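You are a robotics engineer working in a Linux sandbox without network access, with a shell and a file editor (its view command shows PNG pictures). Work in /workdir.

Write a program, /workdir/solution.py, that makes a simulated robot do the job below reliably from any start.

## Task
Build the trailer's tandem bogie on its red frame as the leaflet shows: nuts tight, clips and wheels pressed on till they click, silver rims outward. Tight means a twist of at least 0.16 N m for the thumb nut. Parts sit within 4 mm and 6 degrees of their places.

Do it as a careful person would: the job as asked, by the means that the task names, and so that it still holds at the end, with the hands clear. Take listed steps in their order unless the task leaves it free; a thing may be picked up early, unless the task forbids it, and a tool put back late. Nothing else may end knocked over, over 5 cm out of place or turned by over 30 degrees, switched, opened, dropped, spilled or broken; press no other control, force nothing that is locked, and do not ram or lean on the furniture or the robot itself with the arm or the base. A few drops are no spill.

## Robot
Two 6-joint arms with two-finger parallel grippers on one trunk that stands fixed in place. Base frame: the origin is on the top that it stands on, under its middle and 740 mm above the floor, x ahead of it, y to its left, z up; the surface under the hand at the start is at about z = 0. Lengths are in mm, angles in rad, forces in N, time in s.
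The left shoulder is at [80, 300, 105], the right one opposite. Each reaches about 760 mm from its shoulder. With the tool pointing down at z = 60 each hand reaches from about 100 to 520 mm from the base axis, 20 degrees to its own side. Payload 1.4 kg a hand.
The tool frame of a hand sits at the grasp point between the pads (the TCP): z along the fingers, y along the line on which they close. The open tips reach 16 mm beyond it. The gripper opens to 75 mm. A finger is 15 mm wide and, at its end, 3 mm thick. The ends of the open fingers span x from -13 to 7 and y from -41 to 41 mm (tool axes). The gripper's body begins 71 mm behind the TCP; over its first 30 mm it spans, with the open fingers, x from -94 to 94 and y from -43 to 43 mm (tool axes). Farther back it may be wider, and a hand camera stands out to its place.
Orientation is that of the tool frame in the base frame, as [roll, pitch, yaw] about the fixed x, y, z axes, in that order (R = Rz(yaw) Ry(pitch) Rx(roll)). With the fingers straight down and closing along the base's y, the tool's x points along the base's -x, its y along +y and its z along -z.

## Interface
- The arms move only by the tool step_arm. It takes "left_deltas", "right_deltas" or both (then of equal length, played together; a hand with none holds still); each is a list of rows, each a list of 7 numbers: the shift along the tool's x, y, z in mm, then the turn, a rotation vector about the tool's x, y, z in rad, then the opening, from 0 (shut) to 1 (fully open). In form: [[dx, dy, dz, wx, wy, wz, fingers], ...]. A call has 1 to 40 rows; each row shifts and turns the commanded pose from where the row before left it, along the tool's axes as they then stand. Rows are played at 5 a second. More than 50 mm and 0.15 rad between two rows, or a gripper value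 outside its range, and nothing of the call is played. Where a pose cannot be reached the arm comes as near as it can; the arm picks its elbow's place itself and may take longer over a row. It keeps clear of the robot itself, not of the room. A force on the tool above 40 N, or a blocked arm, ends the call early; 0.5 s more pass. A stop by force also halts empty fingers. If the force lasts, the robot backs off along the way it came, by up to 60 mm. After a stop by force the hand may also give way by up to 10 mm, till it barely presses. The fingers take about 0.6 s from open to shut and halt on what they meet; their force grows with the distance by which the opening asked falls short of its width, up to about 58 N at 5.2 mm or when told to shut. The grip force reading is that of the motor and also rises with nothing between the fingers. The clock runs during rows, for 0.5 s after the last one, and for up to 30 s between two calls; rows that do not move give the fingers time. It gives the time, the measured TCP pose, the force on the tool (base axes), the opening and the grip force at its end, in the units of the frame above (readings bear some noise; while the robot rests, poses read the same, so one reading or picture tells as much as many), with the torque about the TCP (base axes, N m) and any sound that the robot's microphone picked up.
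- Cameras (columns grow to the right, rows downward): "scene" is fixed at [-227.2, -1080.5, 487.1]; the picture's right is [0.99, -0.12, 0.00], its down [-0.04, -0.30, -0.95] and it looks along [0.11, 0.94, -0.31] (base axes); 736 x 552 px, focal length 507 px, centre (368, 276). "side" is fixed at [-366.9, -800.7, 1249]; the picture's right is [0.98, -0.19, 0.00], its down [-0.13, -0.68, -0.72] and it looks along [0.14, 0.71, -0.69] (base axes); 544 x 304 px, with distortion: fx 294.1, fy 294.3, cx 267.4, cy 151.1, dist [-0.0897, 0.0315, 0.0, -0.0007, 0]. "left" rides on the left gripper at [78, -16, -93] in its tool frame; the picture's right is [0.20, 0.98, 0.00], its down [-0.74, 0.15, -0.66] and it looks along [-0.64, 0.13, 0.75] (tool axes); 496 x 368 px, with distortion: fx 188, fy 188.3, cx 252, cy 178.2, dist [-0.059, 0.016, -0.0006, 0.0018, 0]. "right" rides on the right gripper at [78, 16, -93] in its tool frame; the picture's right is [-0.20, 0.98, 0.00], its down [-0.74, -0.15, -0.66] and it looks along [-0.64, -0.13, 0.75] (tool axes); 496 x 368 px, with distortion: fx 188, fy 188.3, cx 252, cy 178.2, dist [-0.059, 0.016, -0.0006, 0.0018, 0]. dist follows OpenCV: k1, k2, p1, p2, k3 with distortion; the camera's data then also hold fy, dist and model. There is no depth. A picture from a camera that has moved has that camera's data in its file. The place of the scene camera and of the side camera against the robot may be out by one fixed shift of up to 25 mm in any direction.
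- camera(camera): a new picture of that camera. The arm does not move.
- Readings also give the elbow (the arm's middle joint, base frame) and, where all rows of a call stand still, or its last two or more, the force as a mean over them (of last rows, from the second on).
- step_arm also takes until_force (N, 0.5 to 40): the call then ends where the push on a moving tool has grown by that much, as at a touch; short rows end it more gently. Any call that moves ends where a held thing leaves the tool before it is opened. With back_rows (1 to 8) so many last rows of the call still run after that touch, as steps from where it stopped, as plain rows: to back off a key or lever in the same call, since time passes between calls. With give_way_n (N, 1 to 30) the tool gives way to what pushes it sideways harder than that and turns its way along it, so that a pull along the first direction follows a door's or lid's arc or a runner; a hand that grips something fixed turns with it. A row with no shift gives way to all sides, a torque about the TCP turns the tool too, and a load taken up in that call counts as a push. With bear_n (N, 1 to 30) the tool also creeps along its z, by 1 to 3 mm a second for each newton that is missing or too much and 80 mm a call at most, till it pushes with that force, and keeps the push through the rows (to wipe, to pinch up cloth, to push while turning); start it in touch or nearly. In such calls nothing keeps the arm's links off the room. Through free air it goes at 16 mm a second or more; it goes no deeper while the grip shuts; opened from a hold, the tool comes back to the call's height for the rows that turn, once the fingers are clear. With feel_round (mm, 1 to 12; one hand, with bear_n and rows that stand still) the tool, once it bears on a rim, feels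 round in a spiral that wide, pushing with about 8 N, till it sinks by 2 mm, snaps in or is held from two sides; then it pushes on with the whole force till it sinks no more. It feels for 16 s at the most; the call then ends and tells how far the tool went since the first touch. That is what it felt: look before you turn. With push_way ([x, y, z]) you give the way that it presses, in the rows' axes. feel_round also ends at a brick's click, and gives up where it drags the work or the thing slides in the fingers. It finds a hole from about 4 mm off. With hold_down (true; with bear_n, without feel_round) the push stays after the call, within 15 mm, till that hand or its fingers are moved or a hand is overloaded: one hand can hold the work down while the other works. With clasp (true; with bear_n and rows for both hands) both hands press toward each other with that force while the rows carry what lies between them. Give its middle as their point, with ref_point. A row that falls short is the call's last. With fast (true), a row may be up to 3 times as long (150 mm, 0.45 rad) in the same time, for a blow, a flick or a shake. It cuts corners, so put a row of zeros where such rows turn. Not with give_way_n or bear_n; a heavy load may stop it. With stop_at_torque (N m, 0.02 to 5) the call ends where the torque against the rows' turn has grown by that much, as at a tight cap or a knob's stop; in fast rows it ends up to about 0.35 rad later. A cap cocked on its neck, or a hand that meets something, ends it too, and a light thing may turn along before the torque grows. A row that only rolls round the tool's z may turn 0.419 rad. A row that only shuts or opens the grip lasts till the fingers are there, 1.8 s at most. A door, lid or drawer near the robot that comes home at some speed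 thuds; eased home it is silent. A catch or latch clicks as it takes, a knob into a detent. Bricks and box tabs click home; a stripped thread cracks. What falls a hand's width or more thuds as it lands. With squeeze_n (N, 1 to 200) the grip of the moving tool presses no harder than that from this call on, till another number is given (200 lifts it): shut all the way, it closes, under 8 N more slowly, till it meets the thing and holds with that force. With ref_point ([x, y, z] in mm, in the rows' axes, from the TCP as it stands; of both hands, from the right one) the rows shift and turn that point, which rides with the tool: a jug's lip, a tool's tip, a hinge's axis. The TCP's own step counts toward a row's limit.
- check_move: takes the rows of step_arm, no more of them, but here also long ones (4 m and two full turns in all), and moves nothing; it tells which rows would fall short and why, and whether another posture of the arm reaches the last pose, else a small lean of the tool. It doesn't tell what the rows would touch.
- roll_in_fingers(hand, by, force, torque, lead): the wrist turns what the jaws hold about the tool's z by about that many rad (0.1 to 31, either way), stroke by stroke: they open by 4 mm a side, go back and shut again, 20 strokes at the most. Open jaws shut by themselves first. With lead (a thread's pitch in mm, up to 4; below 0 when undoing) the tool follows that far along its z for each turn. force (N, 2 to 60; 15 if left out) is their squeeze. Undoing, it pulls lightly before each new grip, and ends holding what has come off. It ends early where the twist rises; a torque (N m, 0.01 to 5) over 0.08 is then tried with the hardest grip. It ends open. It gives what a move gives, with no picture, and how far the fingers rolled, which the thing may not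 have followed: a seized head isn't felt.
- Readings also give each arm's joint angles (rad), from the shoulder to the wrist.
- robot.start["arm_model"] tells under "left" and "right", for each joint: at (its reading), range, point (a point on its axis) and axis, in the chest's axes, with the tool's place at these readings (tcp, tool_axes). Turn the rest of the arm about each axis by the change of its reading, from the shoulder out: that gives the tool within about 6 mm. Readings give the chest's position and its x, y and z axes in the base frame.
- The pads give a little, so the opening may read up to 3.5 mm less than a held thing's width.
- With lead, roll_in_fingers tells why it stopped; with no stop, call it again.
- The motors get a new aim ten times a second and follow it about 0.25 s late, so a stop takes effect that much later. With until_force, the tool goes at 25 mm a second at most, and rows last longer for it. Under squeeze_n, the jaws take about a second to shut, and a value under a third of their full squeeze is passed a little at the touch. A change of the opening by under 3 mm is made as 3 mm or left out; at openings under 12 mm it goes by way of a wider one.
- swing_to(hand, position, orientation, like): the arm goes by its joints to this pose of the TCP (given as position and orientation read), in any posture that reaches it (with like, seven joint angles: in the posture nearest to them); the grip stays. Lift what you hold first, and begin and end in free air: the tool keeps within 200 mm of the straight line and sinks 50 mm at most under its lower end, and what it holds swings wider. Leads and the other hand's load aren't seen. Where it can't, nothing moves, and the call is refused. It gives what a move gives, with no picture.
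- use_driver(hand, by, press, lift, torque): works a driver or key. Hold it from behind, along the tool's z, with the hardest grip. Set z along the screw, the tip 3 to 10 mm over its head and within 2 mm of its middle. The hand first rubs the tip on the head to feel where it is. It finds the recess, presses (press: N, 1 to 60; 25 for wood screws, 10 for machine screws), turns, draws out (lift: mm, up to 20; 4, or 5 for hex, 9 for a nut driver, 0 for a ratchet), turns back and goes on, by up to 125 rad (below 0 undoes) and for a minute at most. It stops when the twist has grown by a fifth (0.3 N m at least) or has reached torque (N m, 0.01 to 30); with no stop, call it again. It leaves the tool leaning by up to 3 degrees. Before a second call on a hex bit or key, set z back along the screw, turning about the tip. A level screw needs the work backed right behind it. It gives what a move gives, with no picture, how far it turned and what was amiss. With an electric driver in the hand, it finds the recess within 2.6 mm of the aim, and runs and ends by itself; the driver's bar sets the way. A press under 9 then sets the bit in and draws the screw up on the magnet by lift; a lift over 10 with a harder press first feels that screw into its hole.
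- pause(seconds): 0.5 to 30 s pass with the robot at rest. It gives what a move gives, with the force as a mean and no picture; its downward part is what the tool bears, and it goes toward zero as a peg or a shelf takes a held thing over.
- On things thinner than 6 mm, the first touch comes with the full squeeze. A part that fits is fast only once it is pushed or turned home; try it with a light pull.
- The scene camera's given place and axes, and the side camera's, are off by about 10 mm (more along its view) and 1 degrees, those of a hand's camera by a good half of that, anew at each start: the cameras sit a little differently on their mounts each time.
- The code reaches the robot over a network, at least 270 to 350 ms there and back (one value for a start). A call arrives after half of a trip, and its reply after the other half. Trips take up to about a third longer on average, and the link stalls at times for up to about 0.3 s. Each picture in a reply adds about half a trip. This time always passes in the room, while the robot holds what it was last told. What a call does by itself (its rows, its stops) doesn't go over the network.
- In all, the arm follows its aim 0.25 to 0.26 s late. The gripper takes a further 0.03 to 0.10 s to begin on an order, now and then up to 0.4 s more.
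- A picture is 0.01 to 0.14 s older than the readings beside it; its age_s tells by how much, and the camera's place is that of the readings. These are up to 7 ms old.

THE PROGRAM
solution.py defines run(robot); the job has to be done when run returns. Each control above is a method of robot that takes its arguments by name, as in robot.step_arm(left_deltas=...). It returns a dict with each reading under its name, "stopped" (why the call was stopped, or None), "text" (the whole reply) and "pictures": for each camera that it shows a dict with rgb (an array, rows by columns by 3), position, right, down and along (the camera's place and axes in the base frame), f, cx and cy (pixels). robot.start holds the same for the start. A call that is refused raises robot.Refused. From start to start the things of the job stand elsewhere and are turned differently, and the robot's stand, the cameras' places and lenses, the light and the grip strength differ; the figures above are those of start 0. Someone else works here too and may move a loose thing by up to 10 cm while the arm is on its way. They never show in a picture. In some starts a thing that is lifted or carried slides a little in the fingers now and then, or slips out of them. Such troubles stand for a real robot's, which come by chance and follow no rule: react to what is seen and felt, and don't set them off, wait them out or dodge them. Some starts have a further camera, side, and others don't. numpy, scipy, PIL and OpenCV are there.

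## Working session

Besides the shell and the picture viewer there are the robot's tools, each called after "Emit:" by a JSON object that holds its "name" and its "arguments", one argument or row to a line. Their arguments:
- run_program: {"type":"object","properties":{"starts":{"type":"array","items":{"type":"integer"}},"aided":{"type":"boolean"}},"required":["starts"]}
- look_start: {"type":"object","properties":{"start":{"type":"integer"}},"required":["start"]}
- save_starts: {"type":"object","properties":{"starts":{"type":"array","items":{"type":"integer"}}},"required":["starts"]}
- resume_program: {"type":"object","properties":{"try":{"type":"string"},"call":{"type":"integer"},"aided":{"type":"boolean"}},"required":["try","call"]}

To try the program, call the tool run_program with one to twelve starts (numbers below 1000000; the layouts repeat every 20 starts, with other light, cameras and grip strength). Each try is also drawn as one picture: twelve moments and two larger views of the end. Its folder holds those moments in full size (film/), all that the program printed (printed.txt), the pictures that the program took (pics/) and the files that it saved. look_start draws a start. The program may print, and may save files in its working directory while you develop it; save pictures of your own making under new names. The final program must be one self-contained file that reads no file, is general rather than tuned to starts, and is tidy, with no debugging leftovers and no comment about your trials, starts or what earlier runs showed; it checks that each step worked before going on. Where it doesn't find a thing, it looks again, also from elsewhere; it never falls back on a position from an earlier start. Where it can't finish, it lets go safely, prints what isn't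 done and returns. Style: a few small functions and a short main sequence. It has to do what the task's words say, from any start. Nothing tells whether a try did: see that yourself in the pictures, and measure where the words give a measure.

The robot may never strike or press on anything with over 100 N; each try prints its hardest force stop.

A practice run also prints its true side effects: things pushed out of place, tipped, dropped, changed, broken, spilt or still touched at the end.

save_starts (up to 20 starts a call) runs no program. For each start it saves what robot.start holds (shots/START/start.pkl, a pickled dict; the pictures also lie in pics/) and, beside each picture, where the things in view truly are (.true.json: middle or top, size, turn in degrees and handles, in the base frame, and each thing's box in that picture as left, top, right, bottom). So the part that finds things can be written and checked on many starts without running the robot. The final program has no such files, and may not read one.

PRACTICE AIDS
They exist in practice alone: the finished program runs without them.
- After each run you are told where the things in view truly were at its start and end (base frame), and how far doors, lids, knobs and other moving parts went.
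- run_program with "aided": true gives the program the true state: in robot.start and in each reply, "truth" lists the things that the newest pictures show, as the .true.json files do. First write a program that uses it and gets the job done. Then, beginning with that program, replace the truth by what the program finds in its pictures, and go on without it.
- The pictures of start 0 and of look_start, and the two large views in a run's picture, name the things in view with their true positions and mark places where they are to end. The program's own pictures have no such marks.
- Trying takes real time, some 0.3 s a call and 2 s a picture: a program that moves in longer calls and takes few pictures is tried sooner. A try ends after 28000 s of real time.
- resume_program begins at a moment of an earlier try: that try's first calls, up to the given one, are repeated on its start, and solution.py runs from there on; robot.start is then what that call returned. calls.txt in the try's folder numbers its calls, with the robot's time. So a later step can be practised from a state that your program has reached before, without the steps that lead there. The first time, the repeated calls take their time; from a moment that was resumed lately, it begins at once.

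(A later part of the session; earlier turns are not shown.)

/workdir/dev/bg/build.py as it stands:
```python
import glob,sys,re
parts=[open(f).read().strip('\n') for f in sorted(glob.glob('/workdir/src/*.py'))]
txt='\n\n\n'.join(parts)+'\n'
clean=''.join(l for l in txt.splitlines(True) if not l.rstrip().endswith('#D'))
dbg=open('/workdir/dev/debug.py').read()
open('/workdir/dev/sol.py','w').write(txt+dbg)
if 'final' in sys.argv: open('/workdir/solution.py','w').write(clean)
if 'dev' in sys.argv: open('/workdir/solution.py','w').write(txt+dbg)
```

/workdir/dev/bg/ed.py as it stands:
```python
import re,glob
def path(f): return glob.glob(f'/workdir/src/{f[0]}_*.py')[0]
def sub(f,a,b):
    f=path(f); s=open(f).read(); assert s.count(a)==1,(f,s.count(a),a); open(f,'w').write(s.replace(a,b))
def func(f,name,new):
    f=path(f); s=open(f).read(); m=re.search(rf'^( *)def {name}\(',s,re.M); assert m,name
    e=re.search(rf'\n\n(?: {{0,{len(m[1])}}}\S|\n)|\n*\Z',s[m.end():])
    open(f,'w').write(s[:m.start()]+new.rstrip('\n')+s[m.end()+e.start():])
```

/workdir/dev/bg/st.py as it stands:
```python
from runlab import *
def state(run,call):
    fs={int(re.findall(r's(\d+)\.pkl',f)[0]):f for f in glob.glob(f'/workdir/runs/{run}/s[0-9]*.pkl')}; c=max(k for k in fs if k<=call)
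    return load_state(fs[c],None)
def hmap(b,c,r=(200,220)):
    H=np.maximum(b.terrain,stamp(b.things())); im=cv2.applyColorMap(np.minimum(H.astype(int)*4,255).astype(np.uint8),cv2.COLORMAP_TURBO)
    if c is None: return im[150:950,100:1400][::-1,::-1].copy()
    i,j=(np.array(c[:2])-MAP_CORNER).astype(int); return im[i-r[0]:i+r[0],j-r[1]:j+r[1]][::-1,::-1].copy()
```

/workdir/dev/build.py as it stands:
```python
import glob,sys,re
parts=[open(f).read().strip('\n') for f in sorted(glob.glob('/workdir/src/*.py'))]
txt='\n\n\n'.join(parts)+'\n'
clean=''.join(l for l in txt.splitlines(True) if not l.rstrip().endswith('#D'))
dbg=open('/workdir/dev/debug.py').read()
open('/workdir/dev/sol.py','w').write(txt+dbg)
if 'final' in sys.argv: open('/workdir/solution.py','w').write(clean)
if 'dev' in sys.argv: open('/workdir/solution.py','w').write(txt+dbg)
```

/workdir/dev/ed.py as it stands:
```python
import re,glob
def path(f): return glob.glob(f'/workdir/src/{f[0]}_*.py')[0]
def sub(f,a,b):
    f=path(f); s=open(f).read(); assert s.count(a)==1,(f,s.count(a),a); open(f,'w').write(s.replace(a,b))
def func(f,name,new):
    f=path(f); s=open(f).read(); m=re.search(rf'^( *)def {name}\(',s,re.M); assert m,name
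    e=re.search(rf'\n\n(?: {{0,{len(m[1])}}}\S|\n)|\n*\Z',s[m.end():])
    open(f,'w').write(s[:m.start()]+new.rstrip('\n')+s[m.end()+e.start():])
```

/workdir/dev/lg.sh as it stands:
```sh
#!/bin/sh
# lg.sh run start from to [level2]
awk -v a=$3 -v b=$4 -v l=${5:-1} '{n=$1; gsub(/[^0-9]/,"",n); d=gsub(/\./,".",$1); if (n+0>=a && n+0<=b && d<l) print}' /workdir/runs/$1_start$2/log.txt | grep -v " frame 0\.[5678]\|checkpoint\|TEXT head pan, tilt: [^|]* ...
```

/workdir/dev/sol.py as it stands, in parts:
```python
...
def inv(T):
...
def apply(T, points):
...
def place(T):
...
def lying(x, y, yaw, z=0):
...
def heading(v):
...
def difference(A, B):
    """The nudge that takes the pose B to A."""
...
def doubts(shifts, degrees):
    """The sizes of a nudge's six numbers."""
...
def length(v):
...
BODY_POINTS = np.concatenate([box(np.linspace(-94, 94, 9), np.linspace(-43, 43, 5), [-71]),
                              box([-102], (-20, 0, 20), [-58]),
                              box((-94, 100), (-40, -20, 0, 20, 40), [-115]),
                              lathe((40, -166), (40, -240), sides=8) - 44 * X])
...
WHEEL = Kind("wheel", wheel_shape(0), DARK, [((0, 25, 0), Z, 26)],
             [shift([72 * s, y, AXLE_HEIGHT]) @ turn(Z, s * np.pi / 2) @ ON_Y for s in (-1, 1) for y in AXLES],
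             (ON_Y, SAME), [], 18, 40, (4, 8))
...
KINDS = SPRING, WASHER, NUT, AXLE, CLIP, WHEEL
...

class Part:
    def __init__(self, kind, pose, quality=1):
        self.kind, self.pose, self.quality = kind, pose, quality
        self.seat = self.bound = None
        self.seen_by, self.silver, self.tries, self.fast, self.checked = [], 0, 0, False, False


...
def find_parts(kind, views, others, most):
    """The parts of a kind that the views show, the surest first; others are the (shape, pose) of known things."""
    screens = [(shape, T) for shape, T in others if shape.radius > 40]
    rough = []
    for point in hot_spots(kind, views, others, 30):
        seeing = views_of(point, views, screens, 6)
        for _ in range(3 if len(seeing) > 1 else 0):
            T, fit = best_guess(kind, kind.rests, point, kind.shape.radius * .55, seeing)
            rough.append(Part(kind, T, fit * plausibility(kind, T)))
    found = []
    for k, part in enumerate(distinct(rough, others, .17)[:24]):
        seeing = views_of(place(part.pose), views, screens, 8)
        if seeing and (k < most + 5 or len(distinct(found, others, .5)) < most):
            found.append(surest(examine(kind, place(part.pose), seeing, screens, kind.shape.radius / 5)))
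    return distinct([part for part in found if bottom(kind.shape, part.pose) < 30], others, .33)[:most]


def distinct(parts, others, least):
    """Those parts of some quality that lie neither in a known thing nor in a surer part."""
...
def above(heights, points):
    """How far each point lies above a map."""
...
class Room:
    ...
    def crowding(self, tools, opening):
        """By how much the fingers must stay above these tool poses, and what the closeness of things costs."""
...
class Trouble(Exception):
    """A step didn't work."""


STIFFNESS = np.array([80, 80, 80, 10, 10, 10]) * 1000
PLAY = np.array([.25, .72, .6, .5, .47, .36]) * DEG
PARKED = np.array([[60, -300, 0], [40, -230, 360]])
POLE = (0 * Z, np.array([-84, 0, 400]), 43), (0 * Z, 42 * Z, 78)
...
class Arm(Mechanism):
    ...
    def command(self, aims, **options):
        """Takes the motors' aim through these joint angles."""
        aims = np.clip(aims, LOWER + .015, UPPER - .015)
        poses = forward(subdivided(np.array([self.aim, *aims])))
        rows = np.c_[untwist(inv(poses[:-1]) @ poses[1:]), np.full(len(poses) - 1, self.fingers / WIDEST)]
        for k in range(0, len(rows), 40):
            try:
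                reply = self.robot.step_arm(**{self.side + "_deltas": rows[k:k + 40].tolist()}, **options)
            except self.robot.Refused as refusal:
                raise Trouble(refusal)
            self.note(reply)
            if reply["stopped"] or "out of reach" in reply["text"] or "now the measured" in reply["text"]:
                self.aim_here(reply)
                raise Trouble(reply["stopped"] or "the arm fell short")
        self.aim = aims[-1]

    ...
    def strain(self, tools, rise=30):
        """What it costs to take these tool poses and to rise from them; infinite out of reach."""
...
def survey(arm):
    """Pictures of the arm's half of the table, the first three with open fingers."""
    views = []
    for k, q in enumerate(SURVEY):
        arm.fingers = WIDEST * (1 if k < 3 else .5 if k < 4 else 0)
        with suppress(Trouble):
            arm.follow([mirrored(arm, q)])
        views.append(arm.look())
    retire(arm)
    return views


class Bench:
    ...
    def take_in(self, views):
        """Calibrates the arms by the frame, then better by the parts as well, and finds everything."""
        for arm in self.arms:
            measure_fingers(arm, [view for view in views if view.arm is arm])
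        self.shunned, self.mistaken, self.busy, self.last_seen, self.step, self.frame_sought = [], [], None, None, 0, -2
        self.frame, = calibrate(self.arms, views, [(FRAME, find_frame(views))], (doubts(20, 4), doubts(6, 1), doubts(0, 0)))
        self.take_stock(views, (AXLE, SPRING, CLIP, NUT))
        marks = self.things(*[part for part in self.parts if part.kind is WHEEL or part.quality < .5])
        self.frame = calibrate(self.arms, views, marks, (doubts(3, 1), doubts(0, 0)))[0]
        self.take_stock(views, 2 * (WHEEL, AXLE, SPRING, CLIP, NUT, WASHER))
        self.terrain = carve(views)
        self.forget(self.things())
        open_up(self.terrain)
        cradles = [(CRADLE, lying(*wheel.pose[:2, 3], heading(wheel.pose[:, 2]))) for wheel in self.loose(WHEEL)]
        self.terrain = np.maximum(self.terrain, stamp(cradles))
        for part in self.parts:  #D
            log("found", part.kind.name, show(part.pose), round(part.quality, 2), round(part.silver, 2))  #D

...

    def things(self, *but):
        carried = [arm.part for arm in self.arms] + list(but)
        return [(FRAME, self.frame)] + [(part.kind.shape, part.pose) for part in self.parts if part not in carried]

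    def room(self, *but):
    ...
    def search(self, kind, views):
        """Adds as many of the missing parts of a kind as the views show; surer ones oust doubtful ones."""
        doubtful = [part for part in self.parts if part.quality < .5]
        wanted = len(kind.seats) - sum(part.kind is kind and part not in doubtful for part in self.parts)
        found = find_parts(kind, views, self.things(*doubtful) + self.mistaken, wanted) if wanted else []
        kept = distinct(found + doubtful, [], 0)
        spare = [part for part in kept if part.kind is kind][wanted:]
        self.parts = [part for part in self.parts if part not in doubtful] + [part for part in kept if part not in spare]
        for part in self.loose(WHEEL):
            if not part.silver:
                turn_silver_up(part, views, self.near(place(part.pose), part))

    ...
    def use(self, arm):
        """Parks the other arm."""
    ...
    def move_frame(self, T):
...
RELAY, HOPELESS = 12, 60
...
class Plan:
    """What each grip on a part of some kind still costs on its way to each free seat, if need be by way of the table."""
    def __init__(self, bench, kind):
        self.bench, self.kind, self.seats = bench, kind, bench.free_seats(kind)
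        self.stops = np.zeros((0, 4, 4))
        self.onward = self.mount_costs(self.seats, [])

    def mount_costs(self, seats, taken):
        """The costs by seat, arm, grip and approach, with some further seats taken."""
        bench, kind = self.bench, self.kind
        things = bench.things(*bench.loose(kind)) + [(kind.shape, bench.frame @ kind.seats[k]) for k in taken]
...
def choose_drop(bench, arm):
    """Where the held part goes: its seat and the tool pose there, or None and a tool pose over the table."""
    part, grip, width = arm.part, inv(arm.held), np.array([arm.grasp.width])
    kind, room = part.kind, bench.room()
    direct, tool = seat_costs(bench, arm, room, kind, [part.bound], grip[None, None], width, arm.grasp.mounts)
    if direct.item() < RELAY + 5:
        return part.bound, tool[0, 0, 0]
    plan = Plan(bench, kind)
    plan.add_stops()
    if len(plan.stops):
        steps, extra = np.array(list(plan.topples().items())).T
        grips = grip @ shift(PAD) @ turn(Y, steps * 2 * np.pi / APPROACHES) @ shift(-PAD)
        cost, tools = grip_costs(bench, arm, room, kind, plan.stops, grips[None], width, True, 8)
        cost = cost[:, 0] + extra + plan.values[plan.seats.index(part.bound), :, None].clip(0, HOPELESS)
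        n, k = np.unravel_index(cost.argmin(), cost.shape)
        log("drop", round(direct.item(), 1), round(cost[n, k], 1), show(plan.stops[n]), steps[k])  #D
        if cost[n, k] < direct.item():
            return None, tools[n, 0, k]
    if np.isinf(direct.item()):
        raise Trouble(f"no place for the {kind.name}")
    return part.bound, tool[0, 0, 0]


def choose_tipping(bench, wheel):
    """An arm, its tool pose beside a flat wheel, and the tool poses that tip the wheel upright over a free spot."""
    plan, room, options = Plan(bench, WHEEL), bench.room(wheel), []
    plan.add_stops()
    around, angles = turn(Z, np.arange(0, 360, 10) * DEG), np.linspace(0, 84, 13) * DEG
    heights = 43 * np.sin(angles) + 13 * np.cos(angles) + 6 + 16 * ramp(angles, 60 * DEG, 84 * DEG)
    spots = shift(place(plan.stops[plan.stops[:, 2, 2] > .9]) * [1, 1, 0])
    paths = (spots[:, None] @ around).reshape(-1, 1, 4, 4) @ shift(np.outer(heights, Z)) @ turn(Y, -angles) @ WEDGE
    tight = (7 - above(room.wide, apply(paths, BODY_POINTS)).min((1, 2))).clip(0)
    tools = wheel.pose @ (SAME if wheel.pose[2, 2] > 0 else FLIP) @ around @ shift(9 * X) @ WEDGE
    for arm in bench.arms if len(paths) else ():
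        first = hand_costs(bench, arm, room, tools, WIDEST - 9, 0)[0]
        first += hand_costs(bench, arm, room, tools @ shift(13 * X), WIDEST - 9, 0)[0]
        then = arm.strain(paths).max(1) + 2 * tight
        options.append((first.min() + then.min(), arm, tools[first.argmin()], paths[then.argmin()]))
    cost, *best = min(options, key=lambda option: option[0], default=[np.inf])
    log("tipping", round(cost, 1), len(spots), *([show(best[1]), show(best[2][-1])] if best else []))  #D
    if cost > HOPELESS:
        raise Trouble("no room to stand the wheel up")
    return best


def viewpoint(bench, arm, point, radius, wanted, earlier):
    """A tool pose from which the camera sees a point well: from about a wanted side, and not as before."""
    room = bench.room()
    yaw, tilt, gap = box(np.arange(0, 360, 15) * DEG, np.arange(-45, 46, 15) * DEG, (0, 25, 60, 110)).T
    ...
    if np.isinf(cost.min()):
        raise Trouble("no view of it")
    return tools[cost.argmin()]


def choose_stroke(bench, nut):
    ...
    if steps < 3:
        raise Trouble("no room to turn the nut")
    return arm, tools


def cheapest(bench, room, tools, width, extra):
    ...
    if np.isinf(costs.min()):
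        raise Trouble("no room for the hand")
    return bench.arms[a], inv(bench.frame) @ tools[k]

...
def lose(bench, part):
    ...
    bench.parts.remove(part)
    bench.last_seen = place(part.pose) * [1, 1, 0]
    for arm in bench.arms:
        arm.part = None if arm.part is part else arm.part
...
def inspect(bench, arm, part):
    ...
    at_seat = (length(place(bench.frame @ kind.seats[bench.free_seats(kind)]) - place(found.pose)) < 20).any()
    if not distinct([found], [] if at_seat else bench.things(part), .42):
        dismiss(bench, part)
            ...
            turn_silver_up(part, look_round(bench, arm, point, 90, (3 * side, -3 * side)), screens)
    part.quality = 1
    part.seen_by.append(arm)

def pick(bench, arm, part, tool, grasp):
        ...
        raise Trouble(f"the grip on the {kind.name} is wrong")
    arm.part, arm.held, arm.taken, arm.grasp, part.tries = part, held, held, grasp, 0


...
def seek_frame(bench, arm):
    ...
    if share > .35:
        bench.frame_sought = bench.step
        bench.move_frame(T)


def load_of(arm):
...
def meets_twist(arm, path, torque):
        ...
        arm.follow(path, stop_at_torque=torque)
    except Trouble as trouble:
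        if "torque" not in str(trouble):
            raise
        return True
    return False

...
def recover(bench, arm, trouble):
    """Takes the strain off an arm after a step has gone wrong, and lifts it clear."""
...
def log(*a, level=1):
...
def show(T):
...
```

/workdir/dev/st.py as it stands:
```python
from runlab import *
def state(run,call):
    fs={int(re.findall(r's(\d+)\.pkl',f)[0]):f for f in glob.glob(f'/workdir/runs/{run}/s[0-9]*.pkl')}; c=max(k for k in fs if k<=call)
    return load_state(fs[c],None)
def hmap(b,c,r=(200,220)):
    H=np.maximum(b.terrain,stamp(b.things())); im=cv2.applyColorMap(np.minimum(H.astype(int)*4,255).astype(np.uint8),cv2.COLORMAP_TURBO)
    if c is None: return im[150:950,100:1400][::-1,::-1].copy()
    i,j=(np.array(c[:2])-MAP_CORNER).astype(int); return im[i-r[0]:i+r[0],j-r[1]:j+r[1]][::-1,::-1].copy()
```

View /workdir/dev/v.png

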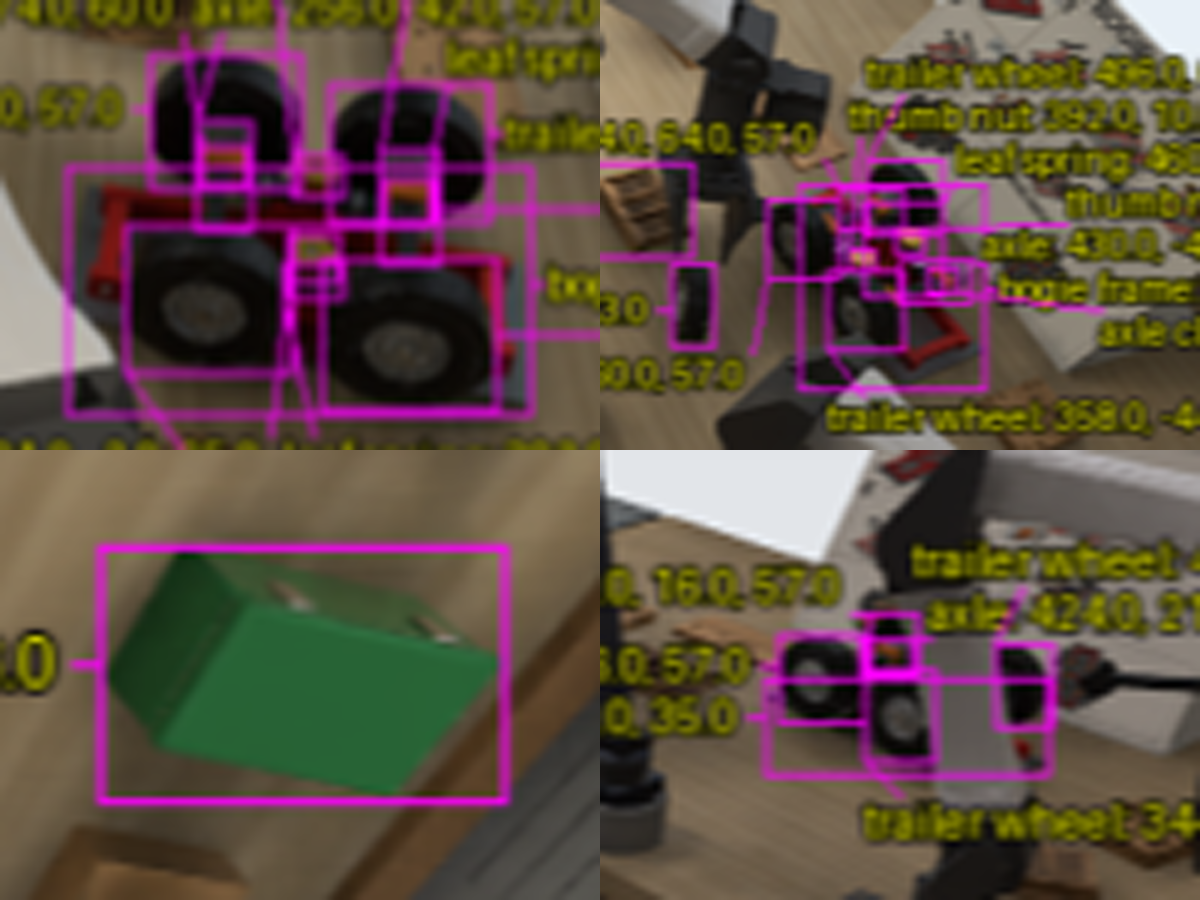

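```bash
cd /workdir/dev; cat > t51.py <<'EOF'
from st import *
b=state('044_start51',1618); arm=b.busy; part=arm.part; print(show(b.frame),part.bound)
b0=state('044_start51',1600); print(show(b0.frame))
for name,F in(('now',b.frame),('before',b0.frame)):
    b.move_frame(F); room=b.room(); seat=F@WHEEL.seats[part.bound]
    T=(seat@WHEEL.symmetries@inv(arm.held)); T=T[(T[:,2,2]<-.35)]
    s=arm.strain(T); lift,cr=room.crowding(T,np.full(len(T),arm.grasp.width)); body=apply(T,BODY_POINTS)
    print(name); 
    for k in range(len(T)): print(show(T[k]),round(s[k],1),round(lift[k],1),round(cr[k],1),[round(above(h,body[k]).min(),1) for h in(room.known,room.near,room.wide)])
print(WHEEL.play,WHEEL.entry)
cv2.imwrite('v.png',cv2.resize(hmap(b,place(b.frame)+[30,0,0]),None,fx=2,fy=2,interpolation=0))
EOF
python t51.py
```

```text
(439.7,-3.5,-0.7 yaw 1 z [0.01, -0.01, 1.0]) 2
(439.7,-1.6,1.2 yaw 1 z [0.0, 0.0, 1.0])
now
(513.7,-73.1,85.6 yaw -89 z [-0.01, 0.17, -0.98]) inf 1.8 9.0 [np.float64(61.3), np.float64(61.3), np.float64(-112.1)]
(513.7,-82.4,77.5 yaw -89 z [-0.02, 0.5, -0.87]) inf 6.1 inf [np.float64(91.7), np.float64(-139.9), np.float64(-139.9)]
(513.7,-88.4,66.7 yaw -90 z [-0.02, 0.77, -0.64]) 2.1 0.0 inf [np.float64(40.0), np.float64(-161.0), np.float64(-179.0)]
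(513.0,-37.7,86.2 yaw -88 z [0.01, -0.77, -0.64]) inf 18.5 inf [np.float64(-53.7), np.float64(-53.7), np.float64(-53.9)]
(513.3,-49.3,90.2 yaw -89 z [0.0, -0.5, -0.87]) inf 0.0 inf [np.float64(-9.6), np.float64(-9.6), np.float64(-9.8)]
(513.5,-61.6,90.0 yaw -89 z [-0.0, -0.17, -0.98]) inf 0.0 9.0 [np.float64(30.3), np.float64(30.3), np.float64(-83.2)]
before
(513.2,-70.5,88.5 yaw -89 z [-0.0, 0.17, -0.99]) inf 2.5 9.0 [np.float64(61.7), np.float64(61.7), np.float64(-112.2)]
(513.3,-79.8,80.4 yaw -89 z [-0.01, 0.49, -0.87]) inf 6.3 inf [np.float64(95.7), np.float64(-136.1), np.float64(-147.7)]
(513.4,-85.9,69.7 yaw -89 z [-0.01, 0.76, -0.65]) 2.1 0.0 27.0 [np.float64(44.0), np.float64(-20.2), np.float64(-175.2)]
(512.4,-35.0,88.9 yaw -89 z [0.02, -0.77, -0.64]) inf 18.5 inf [np.float64(-53.7), np.float64(-53.7), np.float64(-53.7)]
(512.7,-46.7,93.0 yaw -89 z [0.01, -0.51, -0.86]) inf 0.0 inf [np.float64(-9.6), np.float64(-9.6), np.float64(-9.6)]
(512.9,-59.0,92.8 yaw -89 z [0.0, -0.18, -0.98]) inf 0.0 9.0 [np.float64(30.5), np.float64(30.5), np.float64(-79.6)]
(4, 8) 40
```

```bash
cd /workdir/dev; for x in "044 62 1030 1050" "044 74 805 860" "043 42 1000 1075" "044 49 90 112" "043 54 340 390"; do set -- $x; echo "== $x"; W=230 ./lg.sh $1 $2 $3 $4 | grep -v " route\|choose\|stroke False False"; done | head -80
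```

```text
== 044 62 1030 1050
[1032] inspect wheel left (173.1,143.6,49.9 yaw -155 z [-0.42, 0.91, -0.02]) 0.67 [-0.6 0.4 -0.1]
[1032] shine 0.4 1.74 (173.1,143.6,49.9 yaw -155 z [-0.42, 0.91, -0.02])
[1037] hover wheel 0.75 [0.7 0.9 -0.5] [0.4 0.2 0.7] (170.3,143.0,86.5 yaw 25 z [0.16, 0.06, -0.99])
[1043] gripped 0.1 25.7 [-0.5 0. -0.3]
[1045] TEXT left hand out of reach, approached as far as the arm can: row 19 (row 19: the arm would meet the other arm; short by 19.0 mm and 0.07 rad)
[1046] resync [0.7 0.3 -0.3] 10.13
[1046] TROUBLE the arm fell short
[1050] load 0.73 [-0.2 0.9 1.4] [0.2 -0.1 -0.2] 25.7
== 044 74 805 860
[805] inspect clip left (564.4,338.7,9.0 yaw -138 z [0.0, 0.0, 1.0]) 0.65 [-0.7 0.6 2.4]
[808] hover clip 0.63 [0.4 1.5 0.2] [0. -0. 0.9] (562.1,336.5,21.7 yaw -138 z [0.25, 0.23, -0.94])
[813] gripped 0.2 23.0 [-0.6 0. 0.5]
[815] TEXT left hand out of reach, approached as far as the arm can: row 34 (row 34: the arm would meet the other arm; short by 18.0 mm and 0.052 rad)
[816] resync [0. 0. 0.] 22.24
[816] TROUBLE the arm fell short
[823] load 0.67 [0.7 0.1 -0.1] [0. -5. 0.] 23.0
[836] led in clip 0 0 3.1 [-0.7 0.9 0.5] [0.6, -2.8, 1.0] (161.7,-71.9,76.5 yaw -1 z [-0.25, 0.01, -0.97])
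[838] cheapest left 0.4 (162.1,-73.8,89.2 yaw 150 z [0.19, -0.11, -0.97])
[854] press 22 [-0.8 0.8 1.4] [-0.4, -0.1, 5.1]
[855] press 28 [-0.8 1.6 2.5] [-0.6, 3.2, -2.0]
[856] press 33 [-2.1 3. 2.5] [0.5, -0.6, -0.4]
[857] press 37 [-4.4 5.5 3.5] [-0.6, 4.7, -2.3]
[858] pressed [-8.5 6.5 3. ] 
[858] TROUBLE the clip isn't fast
== 043 42 1000 1075
[1004] led in wheel 1 0 -0.7 [0.7 0. -0.8] [-0.5, -2.1, 1.5] (106.8,-61.3,96.2 yaw 106 z [0.07, -0.16, -0.98])
[1006] cheapest left 27.2 (127.8,-76.4,67.1 yaw 106 z [0.02, -0.08, -1.0])
[1018] TROUBLE the fingers met something
[1020] cheapest right 27.6 (120.3,-51.3,66.0 yaw -74 z [-0.0, 0.0, -1.0])
[1034] TEXT heard: snap
[1034] pinched 25 55.6 snap
[1037] SEATED wheel 1 (0.58, [0.0, -0.0, -1.0]) (0.36, [-6.0, -2.0, -2.0])
[1041] inspect wheel right (199.0,91.6,50.4 yaw -154 z [-0.44, 0.9, -0.0]) 0.7 [0.6 0.3 0.4]
[1041] shine 0.18 1.58 (199.0,91.6,50.4 yaw -154 z [-0.44, 0.9, -0.0])
[1044] hover wheel 0.72 [0.4 -0.3 -0.3] [0.7 0.2 -0.2] (194.4,89.4,86.3 yaw -154 z [0.45, 0.22, -0.87])
[1050] gripped -0.7 25.4 [-0.2 0. -0.7]
[1059] load 0.69 [-1. 0.1 -0.3] [-0.4 -0.7 0.2] 25.4
[1060] TEXT right hand out of reach, approached as far as the arm can: row 1 (row 1: the arm would meet the robot's body; short by 5.0 mm and 0.017 rad)
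[1061] resync [1.1 0.5 0. ] 19.35
[1061] TROUBLE the arm fell short
[1063] drop 27.8 39.3 (370.0,-80.0,43.0 yaw -160 z [-0.34, 0.94, 0.0]) 0
[1071] load 0.78 [-1.3 -0.2 2. ] [0.1 0.8 -0.2] 25.4
== 044 49 90 112
[90] SEATED leaf spring 1 (0.56, [-0.0, -0.0, 1.0]) (0.44, [1.0, 0.0, 5.0])
[90] slanted 6.4 Grip(width=np.float64(17.0), mounts=False, slant=np.float64(0.2617993877991494))
[95] inspect leaf spring left (547.6,122.4,5.5 yaw -91 z [0.98, -0.2, -0.0]) 0.62 [0.8 3.2 -0.3]
[95] slanted 6.3 Grip(width=np.float64(17.0), mounts=False, slant=np.float64(0.2617993877991494))
[98] hover leaf spring 0.65 [-0.9 -0.1 -0.9] [-0.5 0.2 0.4] (540.3,127.0,19.9 yaw -102 z [0.22, -0.22, -0.95])
[104] TROUBLE the fingers met something
[106] slanted 6.2 Grip(width=np.float64(17.0), mounts=False, slant=np.float64(0.2617993877991494))
[111] inspect leaf spring left (544.4,119.9,8.8 yaw 109 z [0.98, -0.2, 0.0]) 0.7 [-2.3 -2.5 4.1]
[111] slanted 6.0 Grip(width=np.float64(17.0), mounts=False, slant=np.float64(-0.2617993877991494))
== 043 54 340 390
[374] TROUBLE the thumb nut isn't fast
[377] SEATED thumb nut 0 (0.77, [-0.0, -0.0, 0.0]) (0.74, [-0.0, -1.0, 1.0]) (0.45, [-0.0, 0.0, 6.0]) (0.45, [-0.0, -1.0, 12.0])
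[377] stroke left 28 9.8 (162.0,-19.1,77.5 yaw -150 z [0.0, 0.0, -1.0])
```

```bash
cd /workdir/dev; W=150 ./lg.sh 043 54 250 400 | grep "stroke\|led in\|TROUBLE" | cut -c1-130
```

```text
[254] led in thumb nut 0 0 5.2 [-0.3 0.1 5.2] [-1.0, -2.3, 10.7] (162.0,-18.8,78.0 yaw -0 z [-0.05, -0.01, -1.0])
[256] stroke left 28 9.8 (162.5,-18.9,77.5 yaw -150 z [0.0, 0.0, -1.0])
[275] stroke False False 151 23.0 22.7 [0.06, 0.06, 0.05] [-0.1, -4.9, 1.3] [0.5 0.2 -0.8]
[283] stroke False False 151 24.0 24.0 [0.1, 0.05, 0.07] [0.5, -4.7, 1.6] [2.4 0.7 -0.9]
[291] stroke False False 151 23.7 22.7 [-0.09, 0.04, 0.05] [0.4, -0.1, -0.5] [0.4 -0.1 -0.5]
[297] stroke False False 150 24.0 23.7 [0.15, 0.04, 0.05] [1.3, -5.5, 2.6] [1.4 0.2 -0.8]
[319] stroke False False 151 24.0 23.7 [-0.02, 0.05, 0.07] [0.9, -3.8, 0.6] [1.3 0.3 -0.4]
[327] stroke False False 150 22.7 22.4 [-0.03, -0.09, 0.09] [0.1, -4.1, 0.7] [0.9 0.2 -0.4]
[333] stroke False False 150 24.0 23.7 [0.09, 0.07, 0.06] [-0.4, -3.4, 1.3] [1.1 0.2 -0.8]
[339] stroke False False 150 24.0 24.0 [-0.15, 0.01, 0.08] [0.1, -3.2, 0.9] [-0.2 -0.5 -0.5]
[359] stroke False False 151 22.7 22.7 [-0.23, 0.06, 0.08] [0.0, -3.9, 0.8] [1.7 0.3 -0.3]
[366] stroke False False 150 24.0 24.0 [0.05, -0.01, 0.12] [0.1, -3.8, 2.6] [0.4 0.1 -0.4]
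[374] TROUBLE the thumb nut isn't fast
[377] stroke left 28 9.8 (162.0,-19.1,77.5 yaw -150 z [0.0, 0.0, -1.0])
[395] stroke False True 87 23.0 22.7 [-0.03, 0.0, 0.02] [0.0, 0.4, 0.0] [0.6 0.5 -0.1]
```

```bash
cd /workdir/runs; cat 043_*/log.txt 044_*/log.txt | grep "^\[[0-9]*\] inspect" | python -c "
import sys,re,collections
D=collections.defaultdict(list)
for l in sys.stdin:
    m=re.match(r'\[\d+\] inspect (.*?) (left|right) \(.*?\) (\S+)',l); D[m[1]].append(float(m[3]))
for k,v in D.items(): print(k,len(v),sorted(v)[:26], 'med',sorted(v)[len(v)//2])
"; cat 043_*/log.txt 044_*/log.txt | grep "^\[[0-9]*\] load" | awk '{print $3}' | sort -n | head -30 | tr '\n' ' '; echo;  cat 043_*/log.txt 044_*/log.txt | grep -c "^\[[0-9]*\] load"; grep -h "led in" 043_*/log.txt 044_*/log.txt | awk '{k=$4; i=($4=="leaf"||$4=="thumb")?7:6; n[k]++; if($i!="0") r[k]++} END{for(k in n) print k,n[k],r[k]}'
```

```text
leaf spring 72 [0.18, 0.2, 0.22, 0.3, 0.34, 0.35, 0.36, 0.38, 0.39, 0.39, 0.4, 0.4, 0.41, 0.41, 0.42, 0.43, 0.43, 0.43, 0.43, 0.43, 0.43, 0.43, 0.44, 0.44, 0.46, 0.48] med 0.56
washer 22 [0.68, 0.7, 0.73, 0.73, 0.74, 0.75, 0.76, 0.76, 0.78, 0.78, 0.79, 0.79, 0.79, 0.79, 0.79, 0.8, 0.81, 0.81, 0.82, 0.83, 0.84, 0.85] med 0.79
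thumb nut 21 [0.04, 0.7, 0.74, 0.74, 0.75, 0.75, 0.76, 0.76, 0.77, 0.77, 0.79, 0.79, 0.8, 0.81, 0.81, 0.81, 0.82, 0.82, 0.84, 0.86, 0.86] med 0.79
axle 23 [0.59, 0.63, 0.64, 0.67, 0.67, 0.68, 0.68, 0.68, 0.68, 0.69, 0.7, 0.71, 0.71, 0.71, 0.71, 0.71, 0.72, 0.72, 0.72, 0.72, 0.74, 0.74, 0.75] med 0.71
clip 58 [0.51, 0.53, 0.6, 0.62, 0.63, 0.64, 0.65, 0.65, 0.66, 0.66, 0.67, 0.68, 0.69, 0.7, 0.7, 0.7, 0.7, 0.71, 0.71, 0.71, 0.71, 0.71, 0.71, 0.71, 0.72, 0.72] med 0.73
wheel 73 [0.45, 0.46, 0.46, 0.46, 0.46, 0.47, 0.47, 0.47, 0.47, 0.47, 0.48, 0.48, 0.49, 0.49, 0.5, 0.5, 0.5, 0.51, 0.51, 0.51, 0.51, 0.51, 0.52, 0.52, 0.52, 0.53] med 0.57
0.25 0.31 0.36 0.37 0.38 0.38 0.39 0.39 0.39 0.4 0.41 0.41 0.42 0.42 0.43 0.43 0.45 0.46 0.46 0.47 0.51 0.51 0.52 0.52 0.54 0.54 0.55 0.56 0.57 0.57 
235
clip 44 
wheel 40 1
washer 20 
axle 21 1
thumb 20 
leaf 37 11
```

```bash
cd /workdir/runs; for d in 041_* 043_* 044_*; do case $d in 044_start43|044_start45) continue;; esac; grep -h "inspect leaf" $d/log.txt | sed 's/.*) //; s/ .*//' ; done | sort -n | tr '\n' ' '; echo; for d in 043_* 044_*; do case $d in 044_start43) continue;; esac; grep -h "^\[[0-9]*\] load 0\.[0-4]" $d/log.txt | sed "s/^/$d /" | tr -s ' '; done; grep -n "Kind(" -A4 ../src/b_shapes.py | cut -c1-170
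```

```text
0.18 0.58 0.58 0.59 0.62 0.64 0.65 0.66 0.67 0.68 0.68 0.68 0.69 0.69 0.69 0.7 0.7 0.7 0.72 0.72 0.73 0.73 0.73 0.73 0.73 0.73 0.73 0.74 0.74 0.75 0.76 0.76 0.76 0.76 0.76 0.76 0.77 0.79 0.79 0.79 0.79 0.79 0.8 0.8 0.8 0.81 0.81 0.81 0.81 0.81 0.81 0.81 0.82 0.82 0.82 0.83 0.83 0.84 0.84 0.84 0.84 0.84 0.85 0.86 0.86 
044_start40 [620] load 0.47 [-0.3 -0. -1.7] [0. 0.1 0.2] 9.3
044_start46 [126] load 0.31 [-0.2 0. -3. ] [ 0. -0.2 -0.1] 12.9
044_start48 [725] load 0.39 [ 0.1 0.1 -0.4] [0.1 0.2 0.1] 9.2
044_start48 [1055] load 0.46 [ 0.6 0.3 -0.2] [-0.4 0.6 -0.5] 25.5
044_start51 [873] load 0.43 [-0.1 0.2 -0.9] [-0.1 -0.1 -0.2] 9.3
044_start51 [1415] load 0.45 [ 0. -0.2 0.2] [-0.6 0.2 -0. ] 25.7
044_start51 [1606] load 0.43 [-1.3 -0.2 -0. ] [-0.2 -0.2 -0. ] 25.7
044_start51 [1620] load 0.42 [ 0.4 0.1 -1.2] [-0.2 0.1 0.1] 25.7
044_start51 [1802] load 0.46 [-2.8 0.1 -2.7] [-1.6 0.3 -0.2] 25.7
044_start51 [1891] load 0.42 [-4.9 -0.3 -2.4] [-1.4 0.2 0. ] 26.0
044_start51 [2054] load 0.25 [ 0.3 0.2 -2.6] [ 0.1 -0.3 -0.1] 28.8
044_start51 [2156] load 0.38 [-6.9 -0. -3.7] [-0.5 -0.3 0.2] 25.7
210:SPRING = Kind("leaf spring", spring_shape(), DARK,
211-              [((0, 0, -3), X, 14), ((0, 0, -5), Z, 12)] + [((0, y, 9.2), Y, 16.5) for y in AXLES],
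212-              [shift([x, 0, 51]) for x in RAILS], (SAME, ON_X, FLIP), [], 2, 38, (3, 9.5))
213:WASHER = Kind("washer", ring_shape(9, 4, 3.5, ANY, LIGHT, True), LIGHT, [((0, 0, 0), Y, 18)],
214-              [shift([x, 0, 56]) for x in RAILS], (SAME, ON_Y), [FLIP], 24, 27, (4, 6))
215:NUT = Kind("thumb nut", ring_shape(12.5, 5.4, 3.3, BRASS, BRASS, False), BRASS, [((0, 0, 0), Y, 25)],
216-           [shift([x, 0, 65.5]) for x in RAILS], (SAME, ON_Y), [FLIP], 24, 18, (4, 6.8))
217:AXLE = Kind("axle", axle_shape(), DARK, [((0, 0, 0), X, 10)],
218-            [shift([0, y, AXLE_HEIGHT]) @ turn(Z, np.pi / 2) @ ON_Y for y in AXLES], [ON_Y], [FLIP], 4, 21, (4, 4))
219:CLIP = Kind("clip", clip_shape(), ORANGE, [((0, 0, 1), Y, 24), ((0, 0, 1), X, 14)],
220-            [shift([x, y, 60]) for x in RAILS for y in AXLES], (SAME, ON_X, ON_Y, FLIP), [], 2, 19, (4, 6))
221:WHEEL = Kind("wheel", wheel_shape(0), DARK, [((0, 25, 0), Z, 26)],
222-             [shift([72 * s, y, AXLE_HEIGHT]) @ turn(Z, s * np.pi / 2) @ ON_Y for s in (-1, 1) for y in AXLES],
223-             (ON_Y, SAME), [], 18, 40, (4, 8))
224-SPRING.usable[4:] &= SPRING.grips[4:, :, 2, 2] < .3
225-WHEEL.usable &= WHEEL.grips[..., 1, 2] < -.8
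```

```bash
cd /workdir/dev; cat > /tmp/e.py <<'EOF'
from ed import *
sub('j', """        bench.frame_sought = bench.step
        bench.move_frame(T)
""", """        bench.frame_sought = bench.step
        if length(difference(T, bench.frame) / doubts((4, 4, 20), (20, 20, 1.5))) > 1:
            bench.move_frame(lying(*T[:2, 3], heading(T[:, 0])))
""")
sub('j', """    bench.last_seen = place(part.pose) * [1, 1, 0]
""", """    bench.last_seen = place(part.pose) * [1, 1, 0] if part.quality >= SURE else None
""")
sub('j', """        views = []
        for arm in bench.arms:
            bench.use(arm)
""", """        views, bench.standard = [], max(bench.standard - .025, .42)
        for arm in bench.arms:
            bench.use(arm)
""")
sub('j', """[] if at_seat else bench.things(part), .42):""", """[] if at_seat else bench.things(part), .42 if at_seat or kind is WHEEL else bench.standard):""")
sub('j', """    part.quality = 1
    part.seen_by.append(arm)""", """    part.quality = max(part.quality, found.quality)
    part.seen_by.append(arm)""")
sub('j', """    arm.part, arm.held, arm.taken, arm.grasp, part.tries = part, held, held, grasp, 0
""", """    arm.part, arm.held, arm.taken, arm.grasp = part, held, held, grasp
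    part.tries, part.quality = 0, 1
""")
sub('j', """    except Trouble as trouble:
        log("TROUBLE", trouble)  #D
        if bench.busy:
            recover(bench, bench.busy, trouble)
""", """    except Exception as trouble:
        log("TROUBLE", trouble, *([] if isinstance(trouble, Trouble) else ["CRASH", traceback.format_exc()]))  #D
        if isinstance(trouble, NoRoom):
            bench.trim()
        if bench.busy:
            recover(bench, bench.busy, trouble)
""")
sub('g', '''    """A step didn't work."""
''', '''    """A step didn't work."""


class NoRoom(Trouble):
    """The hand can't get to where it is needed."""
''')
for t in ('f"no place for the {kind.name}"','"no room to stand the wheel up"','"no view of it"','"no room to turn the nut"','"no room for the hand"'):
    sub('i', 'raise Trouble('+t, 'raise NoRoom('+t)
sub('i', """        self.onward = self.mount_costs(self.seats, [])

""", """        self.onward = self.mount_costs(self.seats, [])
        if bench.margin and np.isinf(self.onward.min((1, 2, 3))).any():
            raise NoRoom(f"no room to put the {kind.name} on")

""")
sub('h', """        self.shunned, self.mistaken, self.busy, self.last_seen, self.step, self.frame_sought = [], [], None, None, 0, -2
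""", """        self.shunned, self.mistaken, self.busy, self.last_seen = [], [], None, None
        self.step, self.frame_sought, self.standard, self.margin = 0, -2, SURE + .02, 6
""")
sub('h', "part.kind is WHEEL or part.quality < .5]", "part.kind is WHEEL or part.quality < SURE]")
sub('h', "if part.quality < .5]", "if part.quality < SURE]")
sub('h', """    def things(self, *but):""", '''    def trim(self):
        """Gives up a little of the margin that tall things have in the terrain."""
        if self.margin:
            self.terrain = np.where(self.terrain > 40, cv2.erode(self.terrain, np.ones((5, 5))), self.terrain)
            self.margin -= 2

    def things(self, *but):''')
sub('e', "len(distinct(found, others, .5)) < most", "len(distinct(found, others, SURE)) < most")
sub('e', """class Part:
""", """SURE = .5


class Part:
""")
EOF
PYTHONPATH=. python /tmp/e.py; python build.py; python undefined.py sol.py | grep -v "unused local"; cat > t51b.py <<'EOF'
from st import *
sol.log=lambda *a,**k:print(*a)
b=state('044_start51',1640); b.margin=6; b.standard=.52
for k in range(4):
    try: print(Plan(b,WHEEL).onward.min((1,2,3))); break
    except NoRoom as e: print(e); b.trim()
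for run,c in (('044_start48',50),('044_start40',50),('044_start62',50),('044_start49',50)):
    b=state(run,100); b.margin=0
    print(run,[Plan(b,k).onward.min((1,2,3)).round().tolist() for k in KINDS])
EOF
python t51b.py
```

```text
unused ['AXLE_HEIGHT', 'PICS', 'os']
[78.82]
044_start48 [[3.0, 2.0], [1.0, 0.0], [1.0, 0.0], [1.0, 0.0], [1.0, 1.0, 1.0, 0.0], [2.0, 1.0, 0.0, 0.0]]
044_start40 [[2.0, 1.0], [0.0, 0.0], [0.0, 0.0], [0.0, 0.0], [1.0, 0.0, 0.0, 0.0], [1.0, 0.0, 0.0, 0.0]]
044_start62 [[1.0, 1.0], [0.0, 0.0], [0.0, 0.0], [0.0, 0.0], [0.0, 0.0, 0.0, 0.0], [3.0, 0.0, 7.0, 0.0]]
044_start49 [[1.0], [0.0, 0.0], [0.0, 0.0], [0.0, 0.0], [0.0, 0.0, 0.0, 0.0], [0.0, 0.0, 0.0, 0.0]]
```

```bash
cd /workdir/dev; cat > /tmp/e.py <<'EOF'
from ed import *
sub('i', "np.isinf(self.onward.min((1, 2, 3))).any():", "(self.onward.min((1, 2, 3)) > HOPELESS - RELAY - 5).any():")
EOF
PYTHONPATH=. python /tmp/e.py; python build.py dev; python t51b.py | head -4; cd ..; cp -r src src_045
```

```text
no room to put the wheel on
[11.73]
044_start48 [[3.0, 2.0], [1.0, 0.0], [1.0, 0.0], [1.0, 0.0], [1.0, 1.0, 1.0, 0.0], [2.0, 1.0, 0.0, 0.0]]
044_start40 [[2.0, 1.0], [0.0, 0.0], [0.0, 0.0], [0.0, 0.0], [1.0, 0.0, 0.0, 0.0], [1.0, 0.0, 0.0, 0.0]]
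```

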